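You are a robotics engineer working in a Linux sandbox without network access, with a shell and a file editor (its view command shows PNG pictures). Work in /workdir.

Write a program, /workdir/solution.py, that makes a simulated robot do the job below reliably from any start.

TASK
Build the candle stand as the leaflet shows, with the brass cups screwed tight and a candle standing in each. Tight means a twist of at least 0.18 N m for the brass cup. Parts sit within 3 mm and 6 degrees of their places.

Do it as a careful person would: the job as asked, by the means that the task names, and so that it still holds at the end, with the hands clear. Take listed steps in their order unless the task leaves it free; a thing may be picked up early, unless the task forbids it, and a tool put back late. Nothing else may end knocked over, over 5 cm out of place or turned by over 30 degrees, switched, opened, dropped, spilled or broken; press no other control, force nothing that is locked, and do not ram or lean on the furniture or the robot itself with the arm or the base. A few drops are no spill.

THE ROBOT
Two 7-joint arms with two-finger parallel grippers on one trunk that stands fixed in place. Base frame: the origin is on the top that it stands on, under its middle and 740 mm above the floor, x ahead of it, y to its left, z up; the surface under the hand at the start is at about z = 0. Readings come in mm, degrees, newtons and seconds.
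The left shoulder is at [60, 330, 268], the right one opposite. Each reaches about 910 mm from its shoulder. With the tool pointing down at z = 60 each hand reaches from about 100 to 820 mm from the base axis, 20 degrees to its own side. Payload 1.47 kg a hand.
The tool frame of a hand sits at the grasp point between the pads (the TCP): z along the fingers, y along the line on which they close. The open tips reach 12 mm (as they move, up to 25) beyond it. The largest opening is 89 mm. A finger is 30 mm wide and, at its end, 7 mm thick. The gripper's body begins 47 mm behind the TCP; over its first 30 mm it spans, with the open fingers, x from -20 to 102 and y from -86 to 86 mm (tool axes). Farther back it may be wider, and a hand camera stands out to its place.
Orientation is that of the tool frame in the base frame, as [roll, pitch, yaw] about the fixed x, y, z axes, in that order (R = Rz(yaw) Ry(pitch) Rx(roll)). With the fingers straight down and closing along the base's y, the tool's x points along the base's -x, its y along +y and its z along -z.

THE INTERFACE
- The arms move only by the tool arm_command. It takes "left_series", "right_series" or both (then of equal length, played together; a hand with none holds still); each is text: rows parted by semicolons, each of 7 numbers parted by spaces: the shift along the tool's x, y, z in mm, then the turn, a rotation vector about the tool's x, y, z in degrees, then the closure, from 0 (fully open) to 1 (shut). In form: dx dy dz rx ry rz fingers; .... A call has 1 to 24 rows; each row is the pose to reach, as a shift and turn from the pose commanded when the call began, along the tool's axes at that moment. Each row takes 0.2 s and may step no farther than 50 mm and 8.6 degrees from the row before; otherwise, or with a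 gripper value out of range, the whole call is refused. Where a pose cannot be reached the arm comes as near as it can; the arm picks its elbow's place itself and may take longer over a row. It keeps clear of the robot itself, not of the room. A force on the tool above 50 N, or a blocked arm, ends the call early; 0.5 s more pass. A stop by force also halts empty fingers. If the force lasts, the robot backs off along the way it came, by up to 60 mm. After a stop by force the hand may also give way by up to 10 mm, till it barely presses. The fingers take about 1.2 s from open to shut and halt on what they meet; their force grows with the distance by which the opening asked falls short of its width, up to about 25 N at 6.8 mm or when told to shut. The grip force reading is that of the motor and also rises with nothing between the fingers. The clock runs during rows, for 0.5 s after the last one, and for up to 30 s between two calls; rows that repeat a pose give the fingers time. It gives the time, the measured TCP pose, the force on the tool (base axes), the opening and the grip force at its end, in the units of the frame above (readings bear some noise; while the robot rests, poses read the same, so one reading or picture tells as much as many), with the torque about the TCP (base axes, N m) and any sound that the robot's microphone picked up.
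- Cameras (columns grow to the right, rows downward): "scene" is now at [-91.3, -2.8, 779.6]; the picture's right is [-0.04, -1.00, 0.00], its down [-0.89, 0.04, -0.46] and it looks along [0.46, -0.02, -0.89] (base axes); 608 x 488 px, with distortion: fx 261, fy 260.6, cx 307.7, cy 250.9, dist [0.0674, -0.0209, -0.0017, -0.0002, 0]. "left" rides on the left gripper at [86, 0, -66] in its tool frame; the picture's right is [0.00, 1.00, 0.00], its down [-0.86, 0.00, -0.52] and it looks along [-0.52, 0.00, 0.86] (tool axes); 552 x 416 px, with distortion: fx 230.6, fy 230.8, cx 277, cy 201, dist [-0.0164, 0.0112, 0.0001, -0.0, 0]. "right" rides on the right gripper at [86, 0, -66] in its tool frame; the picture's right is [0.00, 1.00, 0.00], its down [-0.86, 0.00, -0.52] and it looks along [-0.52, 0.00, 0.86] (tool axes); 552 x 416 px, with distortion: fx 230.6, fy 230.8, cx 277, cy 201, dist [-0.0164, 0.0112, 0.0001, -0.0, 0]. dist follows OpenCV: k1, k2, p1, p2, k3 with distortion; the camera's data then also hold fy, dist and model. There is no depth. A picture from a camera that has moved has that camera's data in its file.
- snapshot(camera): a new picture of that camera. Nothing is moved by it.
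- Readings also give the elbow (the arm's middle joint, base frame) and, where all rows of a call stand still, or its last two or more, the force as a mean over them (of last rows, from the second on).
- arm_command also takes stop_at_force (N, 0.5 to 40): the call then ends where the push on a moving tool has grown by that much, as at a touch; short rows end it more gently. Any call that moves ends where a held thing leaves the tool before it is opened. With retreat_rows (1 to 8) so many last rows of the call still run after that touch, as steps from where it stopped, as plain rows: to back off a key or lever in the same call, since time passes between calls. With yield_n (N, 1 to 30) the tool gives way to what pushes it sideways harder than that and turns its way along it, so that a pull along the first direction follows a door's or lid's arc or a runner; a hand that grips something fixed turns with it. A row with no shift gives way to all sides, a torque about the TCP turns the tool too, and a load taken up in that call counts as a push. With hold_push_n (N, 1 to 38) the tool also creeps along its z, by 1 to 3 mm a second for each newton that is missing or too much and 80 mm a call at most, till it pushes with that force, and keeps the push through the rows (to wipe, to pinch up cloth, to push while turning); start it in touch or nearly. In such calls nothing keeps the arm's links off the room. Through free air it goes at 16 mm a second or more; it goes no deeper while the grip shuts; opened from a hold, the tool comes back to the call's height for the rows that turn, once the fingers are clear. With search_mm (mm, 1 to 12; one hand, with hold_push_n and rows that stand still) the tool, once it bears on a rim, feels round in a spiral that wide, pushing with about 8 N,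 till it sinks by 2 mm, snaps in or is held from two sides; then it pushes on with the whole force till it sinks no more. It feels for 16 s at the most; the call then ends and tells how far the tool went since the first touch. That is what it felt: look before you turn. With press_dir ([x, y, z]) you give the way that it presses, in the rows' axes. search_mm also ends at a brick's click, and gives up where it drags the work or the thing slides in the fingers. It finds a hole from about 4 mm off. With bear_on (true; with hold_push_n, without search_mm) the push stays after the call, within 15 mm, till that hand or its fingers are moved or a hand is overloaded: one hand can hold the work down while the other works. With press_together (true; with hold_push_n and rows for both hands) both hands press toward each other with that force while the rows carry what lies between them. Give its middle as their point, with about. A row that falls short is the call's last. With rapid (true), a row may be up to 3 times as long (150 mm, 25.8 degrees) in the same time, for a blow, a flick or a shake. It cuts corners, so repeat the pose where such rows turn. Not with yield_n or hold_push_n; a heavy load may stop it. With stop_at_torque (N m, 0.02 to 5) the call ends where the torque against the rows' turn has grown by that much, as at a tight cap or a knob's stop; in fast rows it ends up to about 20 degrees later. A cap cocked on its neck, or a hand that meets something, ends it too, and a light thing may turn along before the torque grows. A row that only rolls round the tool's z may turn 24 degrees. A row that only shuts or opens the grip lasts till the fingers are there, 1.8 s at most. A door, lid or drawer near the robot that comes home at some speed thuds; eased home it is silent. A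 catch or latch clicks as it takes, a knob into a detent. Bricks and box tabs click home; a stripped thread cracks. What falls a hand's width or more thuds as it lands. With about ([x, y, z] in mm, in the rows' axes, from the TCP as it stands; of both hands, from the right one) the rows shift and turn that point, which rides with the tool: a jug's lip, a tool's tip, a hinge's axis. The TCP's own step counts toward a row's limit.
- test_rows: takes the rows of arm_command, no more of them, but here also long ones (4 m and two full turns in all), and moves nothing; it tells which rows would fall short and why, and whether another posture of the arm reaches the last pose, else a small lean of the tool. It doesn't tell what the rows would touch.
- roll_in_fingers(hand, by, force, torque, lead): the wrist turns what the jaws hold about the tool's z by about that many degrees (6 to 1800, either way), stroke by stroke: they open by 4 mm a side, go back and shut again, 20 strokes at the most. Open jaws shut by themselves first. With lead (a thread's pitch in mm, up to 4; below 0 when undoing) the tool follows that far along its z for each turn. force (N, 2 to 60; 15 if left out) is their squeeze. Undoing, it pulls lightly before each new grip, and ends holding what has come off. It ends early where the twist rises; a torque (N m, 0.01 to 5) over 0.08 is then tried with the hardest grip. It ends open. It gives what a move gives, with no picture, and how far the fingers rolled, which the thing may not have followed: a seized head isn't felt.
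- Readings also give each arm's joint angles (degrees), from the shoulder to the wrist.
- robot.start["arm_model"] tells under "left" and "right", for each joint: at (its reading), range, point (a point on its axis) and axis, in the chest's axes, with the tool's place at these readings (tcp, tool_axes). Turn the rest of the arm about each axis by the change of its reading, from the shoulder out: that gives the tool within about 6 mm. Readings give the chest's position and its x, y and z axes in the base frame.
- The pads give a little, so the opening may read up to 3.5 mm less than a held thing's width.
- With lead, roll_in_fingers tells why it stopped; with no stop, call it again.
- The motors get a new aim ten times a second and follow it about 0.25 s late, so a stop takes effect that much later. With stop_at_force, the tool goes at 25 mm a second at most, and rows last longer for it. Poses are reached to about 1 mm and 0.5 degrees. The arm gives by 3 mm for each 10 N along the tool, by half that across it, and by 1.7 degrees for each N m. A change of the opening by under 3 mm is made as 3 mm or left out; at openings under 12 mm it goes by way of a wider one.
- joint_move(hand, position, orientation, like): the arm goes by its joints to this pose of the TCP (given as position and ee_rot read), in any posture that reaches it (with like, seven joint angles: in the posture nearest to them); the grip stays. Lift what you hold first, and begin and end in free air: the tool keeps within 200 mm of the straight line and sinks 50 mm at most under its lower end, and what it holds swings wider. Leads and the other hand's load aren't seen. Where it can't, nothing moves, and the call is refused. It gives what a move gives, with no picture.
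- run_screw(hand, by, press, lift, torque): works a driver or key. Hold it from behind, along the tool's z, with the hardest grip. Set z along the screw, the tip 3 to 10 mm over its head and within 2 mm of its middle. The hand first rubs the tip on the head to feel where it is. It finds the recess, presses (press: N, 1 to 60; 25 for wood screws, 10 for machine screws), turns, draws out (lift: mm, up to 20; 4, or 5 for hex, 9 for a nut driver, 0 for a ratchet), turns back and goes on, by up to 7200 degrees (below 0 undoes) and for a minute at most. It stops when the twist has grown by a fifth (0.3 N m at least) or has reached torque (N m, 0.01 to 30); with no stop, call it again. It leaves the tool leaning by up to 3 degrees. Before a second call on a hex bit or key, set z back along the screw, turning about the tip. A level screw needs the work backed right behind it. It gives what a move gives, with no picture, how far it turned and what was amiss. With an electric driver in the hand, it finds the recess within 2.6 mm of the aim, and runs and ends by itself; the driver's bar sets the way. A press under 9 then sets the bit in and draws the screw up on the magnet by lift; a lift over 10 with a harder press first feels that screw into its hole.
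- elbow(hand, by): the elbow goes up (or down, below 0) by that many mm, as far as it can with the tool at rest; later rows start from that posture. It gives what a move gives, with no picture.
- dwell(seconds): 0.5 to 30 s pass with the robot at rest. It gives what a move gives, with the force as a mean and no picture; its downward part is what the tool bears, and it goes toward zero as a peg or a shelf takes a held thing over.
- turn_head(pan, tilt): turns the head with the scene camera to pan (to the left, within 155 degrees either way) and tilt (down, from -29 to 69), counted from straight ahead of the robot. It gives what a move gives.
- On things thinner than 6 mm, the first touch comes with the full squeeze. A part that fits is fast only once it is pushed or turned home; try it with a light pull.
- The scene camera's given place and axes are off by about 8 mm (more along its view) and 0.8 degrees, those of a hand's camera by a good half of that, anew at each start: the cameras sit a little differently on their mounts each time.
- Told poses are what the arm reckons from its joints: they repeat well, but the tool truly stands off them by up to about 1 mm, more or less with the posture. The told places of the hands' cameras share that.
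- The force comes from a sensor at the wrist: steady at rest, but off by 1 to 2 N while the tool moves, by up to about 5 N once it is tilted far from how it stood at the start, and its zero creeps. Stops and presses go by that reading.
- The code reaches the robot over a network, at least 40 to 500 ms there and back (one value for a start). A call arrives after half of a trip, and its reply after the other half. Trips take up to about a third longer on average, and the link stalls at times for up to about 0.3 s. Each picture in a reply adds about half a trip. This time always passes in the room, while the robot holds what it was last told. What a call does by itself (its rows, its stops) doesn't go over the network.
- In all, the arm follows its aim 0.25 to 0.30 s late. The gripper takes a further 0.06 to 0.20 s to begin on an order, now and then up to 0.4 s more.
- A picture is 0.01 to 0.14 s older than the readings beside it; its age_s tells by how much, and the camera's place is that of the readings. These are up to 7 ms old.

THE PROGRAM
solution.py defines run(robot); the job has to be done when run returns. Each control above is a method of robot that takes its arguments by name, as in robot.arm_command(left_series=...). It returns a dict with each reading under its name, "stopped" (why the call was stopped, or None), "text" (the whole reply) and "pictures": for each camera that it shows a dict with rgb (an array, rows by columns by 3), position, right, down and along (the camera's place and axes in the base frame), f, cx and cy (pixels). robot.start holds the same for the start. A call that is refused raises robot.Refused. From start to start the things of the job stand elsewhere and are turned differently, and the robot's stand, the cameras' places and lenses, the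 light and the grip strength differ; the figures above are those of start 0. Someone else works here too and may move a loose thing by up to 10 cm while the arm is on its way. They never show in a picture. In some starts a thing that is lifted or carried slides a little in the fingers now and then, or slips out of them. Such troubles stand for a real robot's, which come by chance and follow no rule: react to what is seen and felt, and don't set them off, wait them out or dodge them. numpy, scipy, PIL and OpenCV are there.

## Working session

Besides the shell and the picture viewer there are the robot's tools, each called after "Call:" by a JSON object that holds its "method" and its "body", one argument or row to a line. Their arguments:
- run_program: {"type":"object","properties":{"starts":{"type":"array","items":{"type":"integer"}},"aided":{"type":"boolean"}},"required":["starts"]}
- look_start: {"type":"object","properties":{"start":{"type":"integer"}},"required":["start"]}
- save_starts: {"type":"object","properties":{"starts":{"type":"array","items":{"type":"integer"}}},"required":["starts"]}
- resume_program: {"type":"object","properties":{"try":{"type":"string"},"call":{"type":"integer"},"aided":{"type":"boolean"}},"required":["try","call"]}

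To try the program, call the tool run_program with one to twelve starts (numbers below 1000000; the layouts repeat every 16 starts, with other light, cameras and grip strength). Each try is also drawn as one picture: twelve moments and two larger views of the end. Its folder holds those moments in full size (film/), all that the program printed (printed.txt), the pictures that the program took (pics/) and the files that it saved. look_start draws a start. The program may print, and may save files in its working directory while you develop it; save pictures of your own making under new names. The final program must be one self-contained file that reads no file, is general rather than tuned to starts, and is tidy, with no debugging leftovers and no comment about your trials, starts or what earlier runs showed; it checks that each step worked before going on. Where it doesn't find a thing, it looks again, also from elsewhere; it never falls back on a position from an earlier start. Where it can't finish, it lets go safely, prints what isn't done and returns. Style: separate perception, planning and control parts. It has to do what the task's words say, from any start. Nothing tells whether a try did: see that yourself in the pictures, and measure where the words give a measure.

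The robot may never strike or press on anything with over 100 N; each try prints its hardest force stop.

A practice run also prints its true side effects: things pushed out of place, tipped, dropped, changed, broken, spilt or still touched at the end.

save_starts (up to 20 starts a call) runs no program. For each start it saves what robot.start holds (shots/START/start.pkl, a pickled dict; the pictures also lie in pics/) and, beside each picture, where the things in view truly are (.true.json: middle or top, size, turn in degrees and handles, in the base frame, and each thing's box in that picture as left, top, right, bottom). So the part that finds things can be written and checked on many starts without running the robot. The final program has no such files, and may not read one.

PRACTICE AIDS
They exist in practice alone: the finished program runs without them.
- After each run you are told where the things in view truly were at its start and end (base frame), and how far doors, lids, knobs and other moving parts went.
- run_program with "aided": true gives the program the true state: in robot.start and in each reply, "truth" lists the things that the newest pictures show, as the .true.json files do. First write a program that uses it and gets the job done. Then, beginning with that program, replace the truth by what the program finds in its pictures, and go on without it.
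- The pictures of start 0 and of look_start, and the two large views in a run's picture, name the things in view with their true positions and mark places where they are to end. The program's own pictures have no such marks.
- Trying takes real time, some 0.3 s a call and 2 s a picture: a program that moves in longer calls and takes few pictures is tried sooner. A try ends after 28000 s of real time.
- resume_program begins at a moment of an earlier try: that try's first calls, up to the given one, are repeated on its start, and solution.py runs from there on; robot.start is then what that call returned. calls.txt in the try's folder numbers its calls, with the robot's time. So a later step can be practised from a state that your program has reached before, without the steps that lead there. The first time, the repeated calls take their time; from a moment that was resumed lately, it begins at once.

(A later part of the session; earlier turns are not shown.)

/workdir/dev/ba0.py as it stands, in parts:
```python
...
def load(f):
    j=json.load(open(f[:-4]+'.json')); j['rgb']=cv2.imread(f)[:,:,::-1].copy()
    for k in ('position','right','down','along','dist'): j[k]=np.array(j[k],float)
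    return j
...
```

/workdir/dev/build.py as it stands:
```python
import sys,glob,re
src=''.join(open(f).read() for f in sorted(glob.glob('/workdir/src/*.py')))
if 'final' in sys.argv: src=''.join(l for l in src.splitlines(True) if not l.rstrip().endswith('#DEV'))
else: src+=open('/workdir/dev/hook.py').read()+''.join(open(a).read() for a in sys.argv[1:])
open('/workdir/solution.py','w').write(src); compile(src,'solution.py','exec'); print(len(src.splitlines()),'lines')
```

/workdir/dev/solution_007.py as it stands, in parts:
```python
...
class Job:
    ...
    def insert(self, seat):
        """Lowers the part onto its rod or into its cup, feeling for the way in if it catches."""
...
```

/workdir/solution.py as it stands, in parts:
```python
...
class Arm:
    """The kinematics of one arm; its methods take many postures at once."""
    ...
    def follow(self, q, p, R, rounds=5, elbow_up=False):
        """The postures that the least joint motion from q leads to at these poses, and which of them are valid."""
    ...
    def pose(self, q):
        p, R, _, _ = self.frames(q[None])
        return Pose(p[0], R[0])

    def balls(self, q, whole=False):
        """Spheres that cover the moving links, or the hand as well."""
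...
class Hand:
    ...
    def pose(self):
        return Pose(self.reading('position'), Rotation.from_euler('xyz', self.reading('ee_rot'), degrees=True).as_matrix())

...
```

```bash
cd /workdir; python3 dev/build.py; cat > dev/s1.py <<'E'
import pickle,sys,collections,re
sys.path.insert(0,'/workdir')
from solution import *
for s in (43,18,21,35):
    am,cp,ca,out=pickle.load(open(f'/workdir/runs/015_start{s}/self.pkl','rb'))
    c=collections.Counter()
    for r in out:
        if r['kind']=='hover': c['hover',r['side'],r['ok']]+=1
        else: c[r['side'],re.sub(r'[\d.]+','#',r['text'])[:200]]+=1
    for k,v in sorted(c.items(),key=str): print(s,k,v)
E
python3 dev/s1.py; grep -h REFUSED runs/015_start*/log.txt | cut -c1-250 | head -50
```

```text
2391 lines
43 ('hover', 'left', False) 4
43 ('hover', 'left', True) 21
43 ('hover', 'right', False) 8
43 ('hover', 'right', True) 19
43 ('left', "left hand would fall short: row # (row #: the arm would meet the robot's body; short by # mm and # degrees; no clear posture reaches the last pose from here; it does with the tool turned by [#, -#, -#") 1
43 ('left', "left hand would fall short: row #, #, #, # (row #: the arm would meet the robot's body; short by # mm and # degrees; no clear posture reaches the last pose from here; it does with the tool turned by [") 2
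43 ('left', "left hand would fall short: row #, #, #, #, # (row #: the arm would meet the robot's body; short by # mm and # degrees; another posture of the arm reaches the last pose)") 1
43 ('left', "left hand would fall short: row #, #, #, #, # (row #: the arm would meet the robot's body; short by # mm and # degrees; no clear posture reaches the last pose from here)") 1
43 ('left', "left hand would fall short: row #, #, #, #, #, #, #, #, #, # (row #: the arm would meet the robot's body; short by # mm and # degrees; no clear posture reaches the last pose from here)") 1
43 ('left', "left hand would fall short: row #, #, #, #, #, #, #, #, #, #, #, #, #, #, # (row #: the arm would meet the robot's body; short by # mm and # degrees; no clear posture reaches the last pose from here; ") 2
43 ('left', 'every row is in reach') 139
43 ('left', 'left hand would fall short: row #, #, # (row #: the arm would meet the other arm; short by # mm and # degrees; no clear posture reaches the last pose from here; it does with the tool turned by [-#, #,') 1
43 ('left', 'left hand would fall short: row #, #, #, # (row #: the arm would meet the other arm; short by # mm and # degrees; no clear posture reaches the last pose from here; it does with the tool turned by [#, ') 1
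43 ('left', 'left hand would fall short: row #, #, #, #, #, #, # (row #: the arm would meet the other arm; short by # mm and # degrees; no clear posture reaches the last pose from here; it does with the tool turne') 1
43 ('left', 'left hand would fall short: row #, #, #, #, #, #, #, #, #, #, # (row #: the arm would meet the other arm; short by # mm and # degrees; another posture of the arm reaches the last pose)') 1
43 ('left', 'left hand would fall short: row #, #, #, #, #, #, #, #, #, #, #, # (row #: the arm would meet the other arm; short by # mm and # degrees; another posture of the arm reaches the last pose)') 1
43 ('left', 'left hand would fall short: row #, #, #, #, #, #, #, #, #, #, #, # (row #: the arm would meet the other arm; short by # mm and # degrees; no clear posture reaches the last pose from here; it does with') 1
43 ('left', 'left hand would fall short: row #, #, #, #, #, #, #, #, #, #, #, #, # (row #: the arm would meet the other arm; short by # mm and # degrees; another posture of the arm reaches the last pose)') 1
43 ('left', 'left hand would fall short: row #, #, #, #, #, #, #, #, #, #, #, #, # (row #: the arm would meet the other arm; short by # mm and # degrees; no clear posture reaches the last pose from here; it does w') 2
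43 ('left', 'left hand would fall short: row #, #, #, #, #, #, #, #, #, #, #, #, #, # (row #: the arm would meet the other arm; short by # mm and # degrees; another posture of the arm reaches the last pose)') 2
43 ('left', 'left hand would fall short: row #, #, #, #, #, #, #, #, #, #, #, #, #, #, # (row #: the arm would meet the other arm; short by # mm and # degrees; another posture of the arm reaches the last pose)') 6
43 ('left', 'left hand would fall short: row #, #, #, #, #, #, #, #, #, #, #, #, #, #, # (row #: the arm would meet the other arm; short by # mm and # degrees; no clear posture reaches the last pose from here; it ') 4
43 ('right', "right hand would fall short: row # (row #: the arm would meet the robot's body; short by # mm and # degrees; no clear posture reaches the last pose from here; it does with the tool turned by [-#, #, #") 1
43 ('right', "right hand would fall short: row #, #, # (row #: the arm would meet the robot's body; short by # mm and # degrees; no clear posture reaches the last pose from here; it does with the tool turned by [#,") 2
43 ('right', "right hand would fall short: row #, #, #, #, # (row #: the arm would meet the robot's body; short by # mm and # degrees; another posture of the arm reaches the last pose)") 1
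43 ('right', "right hand would fall short: row #, #, #, #, #, #, # (row #: the arm would meet the robot's body; short by # mm and # degrees; no clear posture reaches the last pose from here)") 1
43 ('right', "right hand would fall short: row #, #, #, #, #, #, #, #, #, #, # (row #: the arm would meet the robot's body; short by # mm and # degrees; no clear posture reaches the last pose from here)") 1
43 ('right', "right hand would fall short: row #, #, #, #, #, #, #, #, #, #, #, # (row #: the arm would meet the robot's body; short by # mm and # degrees; no clear posture reaches the last pose from here)") 1
43 ('right', 'every row is in reach') 128
43 ('right', 'right hand would fall short: row #, #, #, #, #, #, #, #, # (row #: the arm would meet the other arm; short by # mm and # degrees; no clear posture reaches the last pose from here; it does with the too') 1
43 ('right', 'right hand would fall short: row #, #, #, #, #, #, #, #, #, #, #, # (row #: the arm would meet the other arm; short by # mm and # degrees; no clear posture reaches the last pose from here; it does wit') 1
43 ('right', 'right hand would fall short: row #, #, #, #, #, #, #, #, #, #, #, #, # (row #: the arm would meet the other arm; short by # mm and # degrees; another posture of the arm reaches the last pose)') 1
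43 ('right', 'right hand would fall short: row #, #, #, #, #, #, #, #, #, #, #, #, #, # (row #: the arm would meet the other arm; short by # mm and # degrees; another posture of the arm reaches the last pose)') 1
43 ('right', 'right hand would fall short: row #, #, #, #, #, #, #, #, #, #, #, #, #, # (row #: the arm would meet the other arm; short by # mm and # degrees; no clear posture reaches the last pose from here; it do') 1
43 ('right', 'right hand would fall short: row #, #, #, #, #, #, #, #, #, #, #, #, #, #, # (row #: the arm would meet the other arm; short by # mm and # degrees; another posture of the arm reaches the last pose)') 5
43 ('right', 'right hand would fall short: row #, #, #, #, #, #, #, #, #, #, #, #, #, #, # (row #: the arm would meet the other arm; short by # mm and # degrees; no clear posture reaches the last pose from here; it') 7
18 ('hover', 'left', False) 7
18 ('hover', 'left', True) 20
18 ('hover', 'right', False) 9
18 ('hover', 'right', True) 19
18 ('left', "left hand would fall short: row # (row #: the arm would meet the robot's body; short by # mm and # degrees; no clear posture reaches the last pose from here; it does with the tool turned by [-#, #, #]") 1
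18 ('left', "left hand would fall short: row #, #, # (row #: the arm would meet the robot's body; short by # mm and # degrees; no clear posture reaches the last pose from here; it does with the tool turned by [-#,") 1
18 ('left', "left hand would fall short: row #, #, #, #, #, #, # (row #: the arm would meet the robot's body; short by # mm and # degrees; no clear posture reaches the last pose from here; it does with the tool tu") 1
18 ('left', 'every row is in reach') 142
18 ('left', 'left hand would fall short: row #, #, # (row #: the arm would meet the other arm; short by # mm and # degrees; another posture of the arm reaches the last pose)') 2
18 ('left', 'left hand would fall short: row #, #, #, #, # (row #: the arm would meet the other arm; short by # mm and # degrees; another posture of the arm reaches the last pose)') 1
18 ('left', 'left hand would fall short: row #, #, #, #, #, # (row #: the arm would meet the other arm; short by # mm and # degrees; no clear posture reaches the last pose from here; it does with the tool turned b') 1
18 ('left', 'left hand would fall short: row #, #, #, #, #, #, # (row #: the arm would meet the other arm; short by # mm and # degrees; another posture of the arm reaches the last pose)') 1
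18 ('left', 'left hand would fall short: row #, #, #, #, #, #, #, #, # (row #: the arm would meet the other arm; short by # mm and # degrees; another posture of the arm reaches the last pose)') 1
18 ('left', 'left hand would fall short: row #, #, #, #, #, #, #, #, #, #, #, #, # (row #: the arm would meet the other arm; short by # mm and # degrees; no clear posture reaches the last pose from here; it does w') 1
18 ('left', 'left hand would fall short: row #, #, #, #, #, #, #, #, #, #, #, #, #, #, # (row #: the arm would meet the other arm; short by # mm and # degrees; another posture of the arm reaches the last pose)') 6
18 ('left', 'left hand would fall short: row #, #, #, #, #, #, #, #, #, #, #, #, #, #, # (row #: the arm would meet the other arm; short by # mm and # degrees; no clear posture reaches the last pose from here)') 1
18 ('left', 'left hand would fall short: row #, #, #, #, #, #, #, #, #, #, #, #, #, #, # (row #: the arm would meet the other arm; short by # mm and # degrees; no clear posture reaches the last pose from here; it ') 1
18 ('right', "right hand would fall short: row #, #, # (row #: the arm would meet the robot's body; short by # mm and # degrees; no clear posture reaches the last pose from here)") 1
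18 ('right', 'every row is in reach') 131
18 ('right', 'right hand would fall short: row # (row #: the arm would meet the other arm; short by # mm and # degrees; another posture of the arm reaches the last pose)') 2
18 ('right', 'right hand would fall short: row #, #, #, #, #, #, # (row #: the arm would meet the other arm; short by # mm and # degrees; no clear posture reaches the last pose from here)') 1
18 ('right', 'right hand would fall short: row #, #, #, #, #, #, #, #, #, # (row #: the arm would meet the other arm; short by # mm and # degrees; another posture of the arm reaches the last pose)') 3
18 ('right', 'right hand would fall short: row #, #, #, #, #, #, #, #, #, # (row #: the arm would meet the other arm; short by # mm and # degrees; no clear posture reaches the last pose from here; it does with the ') 1
18 ('right', 'right hand would fall short: row #, #, #, #, #, #, #, #, #, #, # (row #: the arm would meet the other arm; short by # mm and # degrees; another posture of the arm reaches the last pose)') 1
18 ('right', 'right hand would fall short: row #, #, #, #, #, #, #, #, #, #, #, # (row #: the arm would meet the other arm; short by # mm and # degrees; another posture of the arm reaches the last pose)') 1
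18 ('right', 'right hand would fall short: row #, #, #, #, #, #, #, #, #, #, #, # (row #: the arm would meet the other arm; short by # mm and # degrees; no clear posture reaches the last pose from here; it does wit') 1
18 ('right', 'right hand would fall short: row #, #, #, #, #, #, #, #, #, #, #, #, #, # (row #: the arm would meet the other arm; short by # mm and # degrees; another posture of the arm reaches the last pose)') 1
18 ('right', 'right hand would fall short: row #, #, #, #, #, #, #, #, #, #, #, #, #, #, # (row #: the arm would meet the other arm; short by # mm and # degrees; another posture of the arm reaches the last pose)') 7
18 ('right', 'right hand would fall short: row #, #, #, #, #, #, #, #, #, #, #, #, #, #, # (row #: the arm would meet the other arm; short by # mm and # degrees; no clear posture reaches the last pose from here; it') 2
21 ('hover', 'left', False) 3
21 ('hover', 'left', True) 21
21 ('hover', 'right', False) 9
21 ('hover', 'right', True) 19
21 ('left', "left hand would fall short: row # (row #: the arm would meet the robot's body; short by # mm and # degrees; another posture of the arm reaches the last pose)") 1
21 ('left', "left hand would fall short: row #, #, #, #, # (row #: the arm would meet the robot's body; short by # mm and # degrees; another posture of the arm reaches the last pose)") 1
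21 ('left', "left hand would fall short: row #, #, #, #, #, # (row #: the arm would meet the robot's body; short by # mm and # degrees; another posture of the arm reaches the last pose)") 2
21 ('left', "left hand would fall short: row #, #, #, #, #, # (row #: the arm would meet the robot's body; short by # mm and # degrees; no clear posture reaches the last pose from here)") 1
21 ('left', "left hand would fall short: row #, #, #, #, #, #, #, #, #, #, # (row #: the arm would meet the robot's body; short by # mm and # degrees; no clear posture reaches the last pose from here)") 1
21 ('left', "left hand would fall short: row #, #, #, #, #, #, #, #, #, #, #, # (row #: the arm would meet the robot's body; short by # mm and # degrees; no clear posture reaches the last pose from here)") 1
21 ('left', "left hand would fall short: row #, #, #, #, #, #, #, #, #, #, #, #, #, # (row #: the arm would meet the robot's body; short by # mm and # degrees; no clear posture reaches the last pose from here)") 1
21 ('left', 'every row is in reach') 147
21 ('left', 'left hand would fall short: row #, #, # (row #: the arm would meet the other arm; short by # mm and # degrees; another posture of the arm reaches the last pose)') 1
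21 ('left', 'left hand would fall short: row #, #, #, # (row #: the arm would meet the other arm; short by # mm and # degrees; no clear posture reaches the last pose from here; it does with the tool turned by [-#,') 1
21 ('left', 'left hand would fall short: row #, #, #, #, #, #, # (row #: the arm would meet the other arm; short by # mm and # degrees; another posture of the arm reaches the last pose)') 1
21 ('left', 'left hand would fall short: row #, #, #, #, #, #, #, # (row #: the arm would meet the other arm; short by # mm and # degrees; another posture of the arm reaches the last pose)') 1
21 ('left', 'left hand would fall short: row #, #, #, #, #, #, #, # (row #: the arm would meet the other arm; short by # mm and # degrees; no clear posture reaches the last pose from here; it does with the tool tu') 1
21 ('left', 'left hand would fall short: row #, #, #, #, #, #, #, #, # (row #: the arm would meet the other arm; short by # mm and # degrees; another posture of the arm reaches the last pose)') 1
21 ('left', 'left hand would fall short: row #, #, #, #, #, #, #, #, #, #, # (row #: the arm would meet the other arm; short by # mm and # degrees; no clear posture reaches the last pose from here)') 1
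21 ('left', 'left hand would fall short: row #, #, #, #, #, #, #, #, #, #, #, # (row #: the arm would meet the other arm; short by # mm and # degrees; no clear posture reaches the last pose from here)') 1
21 ('left', 'left hand would fall short: row #, #, #, #, #, #, #, #, #, #, #, # (row #: the arm would meet the other arm; short by # mm and # degrees; no clear posture reaches the last pose from here; it does with') 1
21 ('left', 'left hand would fall short: row #, #, #, #, #, #, #, #, #, #, #, #, #, # (row #: the arm would meet the other arm; short by # mm and # degrees; another posture of the arm reaches the last pose)') 1
21 ('left', 'left hand would fall short: row #, #, #, #, #, #, #, #, #, #, #, #, #, #, # (row #: the arm would meet the other arm; short by # mm and # degrees; another posture of the arm reaches the last pose)') 2
21 ('left', 'left hand would fall short: row #, #, #, #, #, #, #, #, #, #, #, #, #, #, # (row #: the arm would meet the other arm; short by # mm and # degrees; no clear posture reaches the last pose from here; it ') 1
21 ('right', "right hand would fall short: row #, #, # (row #: the arm would meet the robot's body; short by # mm and # degrees; no clear posture reaches the last pose from here; it does with the tool turned by [-#") 1
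21 ('right', "right hand would fall short: row #, #, #, #, #, # (row #: the arm would meet the robot's body; short by # mm and # degrees; no clear posture reaches the last pose from here)") 3
21 ('right', "right hand would fall short: row #, #, #, #, #, #, #, #, #, #, #, #, # (row #: the arm would meet the robot's body; short by # mm and # degrees; no clear posture reaches the last pose from here; it do") 1
21 ('right', 'every row is in reach') 131
21 ('right', 'right hand would fall short: row #, #, #, #, #, #, # (row #: the arm would meet the other arm; short by # mm and # degrees; another posture of the arm reaches the last pose)') 1
21 ('right', 'right hand would fall short: row #, #, #, #, #, #, # (row #: the arm would meet the other arm; short by # mm and # degrees; no clear posture reaches the last pose from here; it does with the tool turn') 1
21 ('right', 'right hand would fall short: row #, #, #, #, #, #, #, #, #, #, #, # (row #: the arm would meet the other arm; short by # mm and # degrees; another posture of the arm reaches the last pose)') 1
21 ('right', 'right hand would fall short: row #, #, #, #, #, #, #, #, #, #, #, #, #, # (row #: the arm would meet the other arm; short by # mm and # degrees; no clear posture reaches the last pose from here; it do') 1
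21 ('right', 'right hand would fall short: row #, #, #, #, #, #, #, #, #, #, #, #, #, #, # (row #: the arm would meet the other arm; short by # mm and # degrees; another posture of the arm reaches the last pose)') 6
21 ('right', 'right hand would fall short: row #, #, #, #, #, #, #, #, #, #, #, #, #, #, # (row #: the arm would meet the other arm; short by # mm and # degrees; no clear posture reaches the last pose from here; it') 6
35 ('hover', 'left', False) 4
35 ('hover', 'left', True) 21
35 ('hover', 'right', False) 15
35 ('hover', 'right', True) 16
35 ('left', "left hand would fall short: row #, #, # (row #: the arm would meet the robot's body; short by # mm and # degrees; no clear posture reaches the last pose from here; it does with the tool turned by [#, ") 1
35 ('left', "left hand would fall short: row #, #, # (row #: the arm would meet the robot's body; short by # mm and # degrees; no clear posture reaches the last pose from here; it does with the tool turned by [-#,") 1
35 ('left', "left hand would fall short: row #, #, #, #, # (row #: the arm would meet the robot's body; short by # mm and # degrees; another posture of the arm reaches the last pose)") 4
35 ('left', "left hand would fall short: row #, #, #, #, # (row #: the arm would meet the robot's body; short by # mm and # degrees; no clear posture reaches the last pose from here; it does with the tool turned b") 1
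35 ('left', "left hand would fall short: row #, #, #, #, #, # (row #: the arm would meet the robot's body; short by # mm and # degrees; no clear posture reaches the last pose from here)") 1
35 ('left', "left hand would fall short: row #, #, #, #, #, #, # (row #: the arm would meet the robot's body; short by # mm and # degrees; no clear posture reaches the last pose from here)") 1
35 ('left', "left hand would fall short: row #, #, #, #, #, #, #, #, #, # (row #: the arm would meet the robot's body; short by # mm and # degrees; another posture of the arm reaches the last pose)") 1
35 ('left', "left hand would fall short: row #, #, #, #, #, #, #, #, #, # (row #: the arm would meet the robot's body; short by # mm and # degrees; no clear posture reaches the last pose from here)") 1
35 ('left', "left hand would fall short: row #, #, #, #, #, #, #, #, #, #, # (row #: the arm would meet the robot's body; short by # mm and # degrees; no clear posture reaches the last pose from here)") 2
35 ('left', "left hand would fall short: row #, #, #, #, #, #, #, #, #, #, #, # (row #: the arm would meet the robot's body; short by # mm and # degrees; no clear posture reaches the last pose from here)") 1
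35 ('left', "left hand would fall short: row #, #, #, #, #, #, #, #, #, #, #, #, #, # (row #: the arm would meet the robot's body; short by # mm and # degrees; no clear posture reaches the last pose from here)") 1
35 ('left', 'every row is in reach') 141
35 ('left', 'left hand would fall short: row #, #, #, #, #, #, #, #, # (row #: the arm would meet the other arm; short by # mm and # degrees; no clear posture reaches the last pose from here; it does with the tool') 1
35 ('left', 'left hand would fall short: row #, #, #, #, #, #, #, #, #, #, #, # (row #: the arm would meet the other arm; short by # mm and # degrees; no clear posture reaches the last pose from here; it does with') 2
35 ('left', 'left hand would fall short: row #, #, #, #, #, #, #, #, #, #, #, #, #, # (row #: the arm would meet the other arm; short by # mm and # degrees; another posture of the arm reaches the last pose)') 1
35 ('left', 'left hand would fall short: row #, #, #, #, #, #, #, #, #, #, #, #, #, #, # (row #: the arm would meet the other arm; short by # mm and # degrees; another posture of the arm reaches the last pose)') 2
35 ('left', 'left hand would fall short: row #, #, #, #, #, #, #, #, #, #, #, #, #, #, # (row #: the arm would meet the other arm; short by # mm and # degrees; no clear posture reaches the last pose from here; it ') 6
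35 ('right', "right hand would fall short: row # (row #: the arm would meet the robot's body; short by # mm and # degrees; no clear posture reaches the last pose from here; it does with the tool turned by [-#, #, #") 1
35 ('right', "right hand would fall short: row #, #, #, #, # (row #: the arm would meet the robot's body; short by # mm and # degrees; another posture of the arm reaches the last pose)") 1
35 ('right', "right hand would fall short: row #, #, #, #, # (row #: the arm would meet the robot's body; short by # mm and # degrees; no clear posture reaches the last pose from here; it does with the tool turned ") 1
35 ('right', "right hand would fall short: row #, #, #, #, #, #, #, #, #, # (row #: the arm would meet the robot's body; short by # mm and # degrees; no clear posture reaches the last pose from here)") 1
35 ('right', 'every row is in reach') 114
35 ('right', 'right hand would fall short: row #, #, # (row #: the arm would meet the other arm; short by # mm and # degrees; another posture of the arm reaches the last pose)') 1
35 ('right', 'right hand would fall short: row #, #, #, # (row #: the arm would meet the other arm; short by # mm and # degrees; another posture of the arm reaches the last pose)') 1
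35 ('right', 'right hand would fall short: row #, #, #, #, #, #, # (row #: the arm would meet the other arm; short by # mm and # degrees; no clear posture reaches the last pose from here; it does with the tool turn') 2
35 ('right', 'right hand would fall short: row #, #, #, #, #, #, #, #, # (row #: the arm would meet the other arm; short by # mm and # degrees; another posture of the arm reaches the last pose)') 1
35 ('right', 'right hand would fall short: row #, #, #, #, #, #, #, #, #, #, #, #, #, #, # (row #: the arm would meet the other arm; short by # mm and # degrees; another posture of the arm reaches the last pose)') 3
35 ('right', 'right hand would fall short: row #, #, #, #, #, #, #, #, #, #, #, #, #, #, # (row #: the arm would meet the other arm; short by # mm and # degrees; no clear posture reaches the last pose from here; it') 2
9 REFUSED it found no way there; nothing moved [  71.2   13.8   -0.   102.8   32.5   72.8 -113.1]
12 REFUSED it found no way there; nothing moved [  71.2   13.8   -0.   102.8   32.5   72.8 -113.1]
14 REFUSED it found no way there; nothing moved [  71.2   13.8   -0.   102.8   32.5   72.8 -113.1]
29 REFUSED it found no way there; nothing moved [  85.6   -1.6   -0.   131.9  -50.3   18.4 -113.7]
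34 REFUSED it found no way there; nothing moved [  85.6   -1.6   -0.   131.9  -50.3   18.4 -113.7]
36 REFUSED it found no way there; nothing moved [  85.6   -1.6   -0.   131.9  -50.3   18.4 -113.7]
46 REFUSED it found no way there; nothing moved [ 80.8   5.4  -0.   97.1   0.   77.5 -19.2]
46 REFUSED it found no way there; nothing moved [ 80.8   5.4  -0.   97.1   0.   77.5 -59.2]
52 REFUSED it found no way there; nothing moved [ 92.7   3.7   0.  111.4  -9.8  72.1 -49.9]
52 REFUSED it found no way there; nothing moved [  81.2    6.8   -0.   108.5    0.    64.8 -143.6]
54 REFUSED it found no way there; nothing moved [  81.2    6.8   -0.   108.5    0.    64.8 -143.6]
54 REFUSED it found no way there; nothing moved [  85.     6.     0.   109.4    0.    64.5 -135. ]
86 REFUSED it found no way there; nothing moved [ 85.1   8.1   0.  106.8   0.   65.1 124.8]
93 REFUSED it found no way there; nothing moved [ 85.1   8.1   0.  106.8   0.   65.1 124.8]
96 REFUSED it found no way there; nothing moved [ 85.1   8.1   0.  106.8   0.   65.1 124.8]
119 REFUSED it found no way there; nothing moved [  88.5   -1.    -0.   117.8    0.    63.2 -115.5]
124 REFUSED it found no way there; nothing moved [  88.5   -1.    -0.   117.8    0.    63.2 -115.5]
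126 REFUSED it found no way there; nothing moved [  88.5   -1.    -0.   117.8    0.    63.2 -115.5]
135 REFUSED it found no way there; nothing moved [ 82.4  12.8  -0.  100.7   0.   66.5 106.5]
141 REFUSED it found no way there; nothing moved [ 82.4  12.8  -0.  100.7   0.   66.5 106.5]
141 REFUSED it found no way there; nothing moved [ 82.4  11.5   0.   89.2   0.   79.2 102.4]
141 REFUSED it found no way there; nothing moved [ 92.7  -2.6  -0.  120.8  -5.8  57.1  49. ]
141 REFUSED it found no way there; nothing moved [ 82.3   7.1  -0.  108.1   0.   64.8  62.3]
141 REFUSED it found no way there; nothing moved [ 82.3   1.7  -0.  114.7   0.   63.7  62.3]
141 REFUSED it found no way there; nothing moved [ 77.5   9.2   0.  105.4   0.   65.4  17.5]
148 REFUSED it found no way there; nothing moved [ 85.4   4.5  -0.  114.8 -25.8  56.7 -93.6]
148 REFUSED it found no way there; nothing moved [ 77.5   9.2  -0.  105.4   0.   65.4 -62.5]
204 REFUSED it found no way there; nothing moved [ 92.7  -0.5  -0.  117.1  -0.   63.3  46.1]
209 REFUSED it found no way there; nothing moved [ 92.7  -0.5  -0.  117.1  -0.   63.3  46.1]
210 REFUSED it found no way there; nothing moved [ 92.7  -0.5  -0.  117.1  -0.   63.3  46.1]
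210 REFUSED it found no way there; nothing moved [  85.2    0.9    0.   115.6   -0.    63.5 -123.2]
215 REFUSED it found no way there; nothing moved [  85.2    0.9    0.   115.6   -0.    63.5 -123.2]
215 REFUSED it found no way there; nothing moved [ 85.2   0.9  -0.  115.6  -0.   63.5 -94.9]
228 REFUSED it found no way there; nothing moved [  83.    -0.     0.   116.3   13.8   70.2 -119.8]
234 REFUSED it found no way there; nothing moved [  83.    -0.     0.   116.3   13.8   70.2 -119.8]
236 REFUSED it found no way there; nothing moved [  83.    -0.     0.   116.3   13.8   70.2 -119.8]
252 REFUSED it found no way there; nothing moved [ 87.3  -6.9  -0.  130.7 -35.   44.8  79.2]
258 REFUSED it found no way there; nothing moved [ 87.3  -6.9  -0.  130.7 -35.   44.8  79.2]
260 REFUSED it found no way there; nothing moved [ 87.3  -6.9  -0.  130.7 -35.   44.8  79.2]
277 REFUSED it found no way there; nothing moved [ 81.   10.5  -0.  103.7  -0.   65.8  61. ]
282 REFUSED it found no way there; nothing moved [ 93.8  -0.5   0.  122.7 -23.   44.5  61.2]
282 REFUSED it found no way there; nothing moved [ 81.   10.5  -0.  103.7  -0.   65.8  61. ]
328 REFUSED it found no way there; nothing moved [ 79.3  34.   -0.   68.4  -2.5  84.1 -20.7]
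330 REFUSED it found no way there; nothing moved [ 79.3  34.   -0.   68.4  -2.5  84.1 -20.7]
332 REFUSED it found no way there; nothing moved [ 79.3  34.   -0.   68.4  -2.5  84.1 -20.7]
336 REFUSED it found no way there; nothing moved [ 88.8  -0.   -0.  116.7  -0.   63.4 -85.3]
336 REFUSED it found no way there; nothing moved [ 82.4  -3.4  -0.  120.5  -0.   62.9 -17.7]
342 REFUSED it found no way there; nothing moved [ 88.8  -0.   -0.  116.7  -0.   63.4 -85.3]
8 REFUSED it found no way there; nothing moved [ 77.7   4.9  -0.  110.    8.7  71.4  50.8]
10 REFUSED it found no way there; nothing moved [ 77.7   4.9  -0.  110.    8.7  71.4  50.8]
```

```bash
cd /workdir; grep -n "ARM_FEET =" -A6 src/b_vision.py; cat > dev/s2.py <<'E'
import pickle,sys,collections,re
sys.path.insert(0,'/workdir')
from solution import *
np.set_printoptions(precision=0,suppress=True,linewidth=200)
rows=[]; hov=[]
for s in (43,18,21,35):
    am,cp,ca,out=pickle.load(open(f'/workdir/runs/015_start{s}/self.pkl','rb'))
    start={'arm_model':am,'chest position':cp,'chest axes':ca}
    arms={k:Arm(k,start) for k in ('left','right')}
    for r in out:
        side=r['side']; arm=arms[side]
        if r['kind']=='hover': hov.append((side,r['ok'],r['q'],arm.pose(r['q']).p)); continue
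        m=re.search(r'row ([\d, ]+) \(row (\d+): ([^;]+);',r['text'])
        bad=[int(x) for x in m.group(1).split(',')] if m else []
        why=m.group(3) if m else ''
        q=r['q'][None].copy()
        for k,(p,R) in enumerate(r['poses'],1):
            q,v=arm.follow(q,p[None],R[None],rounds=12 if k==1 else 5)
            rows.append(dict(s=s,side=side,q=q[0].copy(),p=p,R=R,bad=k in bad,first=bool(bad) and k==bad[0],k=k,why=why,after=bool(bad) and k>bad[0],balls=arm.balls(q)[0]))
pickle.dump((rows,hov),open('/tmp/self_rows.pkl','wb'))
print(len(rows),sum(r['first'] for r in rows),collections.Counter(r['why'] for r in rows if r['first']))
for side in ('right','left'):
  for ok in (True,False):
    print(side,ok,sorted(int(h[2][0]) for h in hov if h[0]==side and h[1]==ok))
print(arms['right'].points, arms['right'].axes*100, arms['right'].limits, arms['right'].reference)
print(arms['left'].points[0], arms['left'].axes[0], arms['left'].limits[0])
E
python3 dev/s2.py
```

```text
215:ARM_FEET = {'left': np.array([60.0, 330.0, 0.0]), 'right': np.array([60.0, -330.0, 0.0])}
216-ROBOT_CLOUDS = [lathe((53, 0), (53, 45)), block((-135, 72), (-28, 28), (45, 106)),
217-                np.vstack([block((-45, 22), (-20, 20), (100,)), block((-100, -35), (-20, 20), (330,))])]
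218-for foot in ARM_FEET.values():
219-    ROBOT_CLOUDS += [lathe((66, 0), (66, 14)) + foot, lathe((52, 0), (56, 300)) + foot,
220-                     block((-95, 0), (-25, 25), (5, 45)) + foot]
18720 175 Counter({'the arm would meet the other arm': 124, "the arm would meet the robot's body": 51})
right True [-19, -18, -14, -11, -2, 0, 3, 13, 16, 23, 23, 29, 42, 47, 49, 52, 53, 55, 57, 58, 60, 61, 63, 63, 65, 66, 67, 67, 68, 68, 68, 68, 68, 69, 69, 69, 69, 70, 70, 71, 71, 72, 72, 72, 74, 74, 74, 75, 75, 75, 75, 76, 76, 77, 77, 77, 78, 79, 79, 80, 80, 80, 81, 81, 81, 81, 83, 84, 85, 86, 86, 89, 93]
right False [-164, 68, 69, 71, 71, 73, 75, 76, 77, 77, 77, 79, 80, 80, 81, 82, 83, 83, 83, 83, 84, 84, 84, 84, 85, 85, 85, 85, 85, 87, 87, 87, 88, 89, 89, 89, 89, 90, 90, 92, 92]
left True [-143, -122, -80, -51, -48, -44, -43, -40, -36, -32, -26, -25, -24, 3, 6, 8, 8, 10, 10, 15, 17, 21, 25, 27, 44, 46, 53, 53, 55, 60, 60, 62, 63, 63, 63, 65, 65, 66, 67, 69, 69, 69, 70, 72, 72, 73, 73, 73, 73, 73, 74, 74, 74, 75, 75, 75, 75, 76, 76, 76, 76, 76, 76, 77, 77, 77, 77, 77, 78, 78, 79, 80, 81, 85, 85, 86, 87, 87, 89, 99, 99, 106, 127]
left False [-164, 72, 73, 79, 80, 82, 83, 85, 86, 86, 86, 87, 88, 89, 91, 92, 93, 94]
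[[  60. -330.  268.]
 [  60. -330.  268.]
 [  35. -478.  519.]
 [  79. -457.  537.]
 [ 361. -249.  516.]
 [ 361. -249.  516.]
 [ 418. -198.  418.]] [[   0.    0.  100.]
 [ -99.   17.    0.]
 [  -9.  -51.   86.]
 [ -53.   75.   39.]
 [  72.   64.  -26.]
 [ -66.   75.    0.]
 [  -0.    0. -100.]] [[-175.  175.]
 [-116.  118.]
 [-175.  175.]
 [  -3.  181.]
 [-175.  175.]
 [ -95.  178.]
 [-175.  175.]] [  80.  -31.  -50.  128.  -24.   75. -138.]
[ 60. 330. 268.] [ 0.  0. -1.] [-175.  175.]
```

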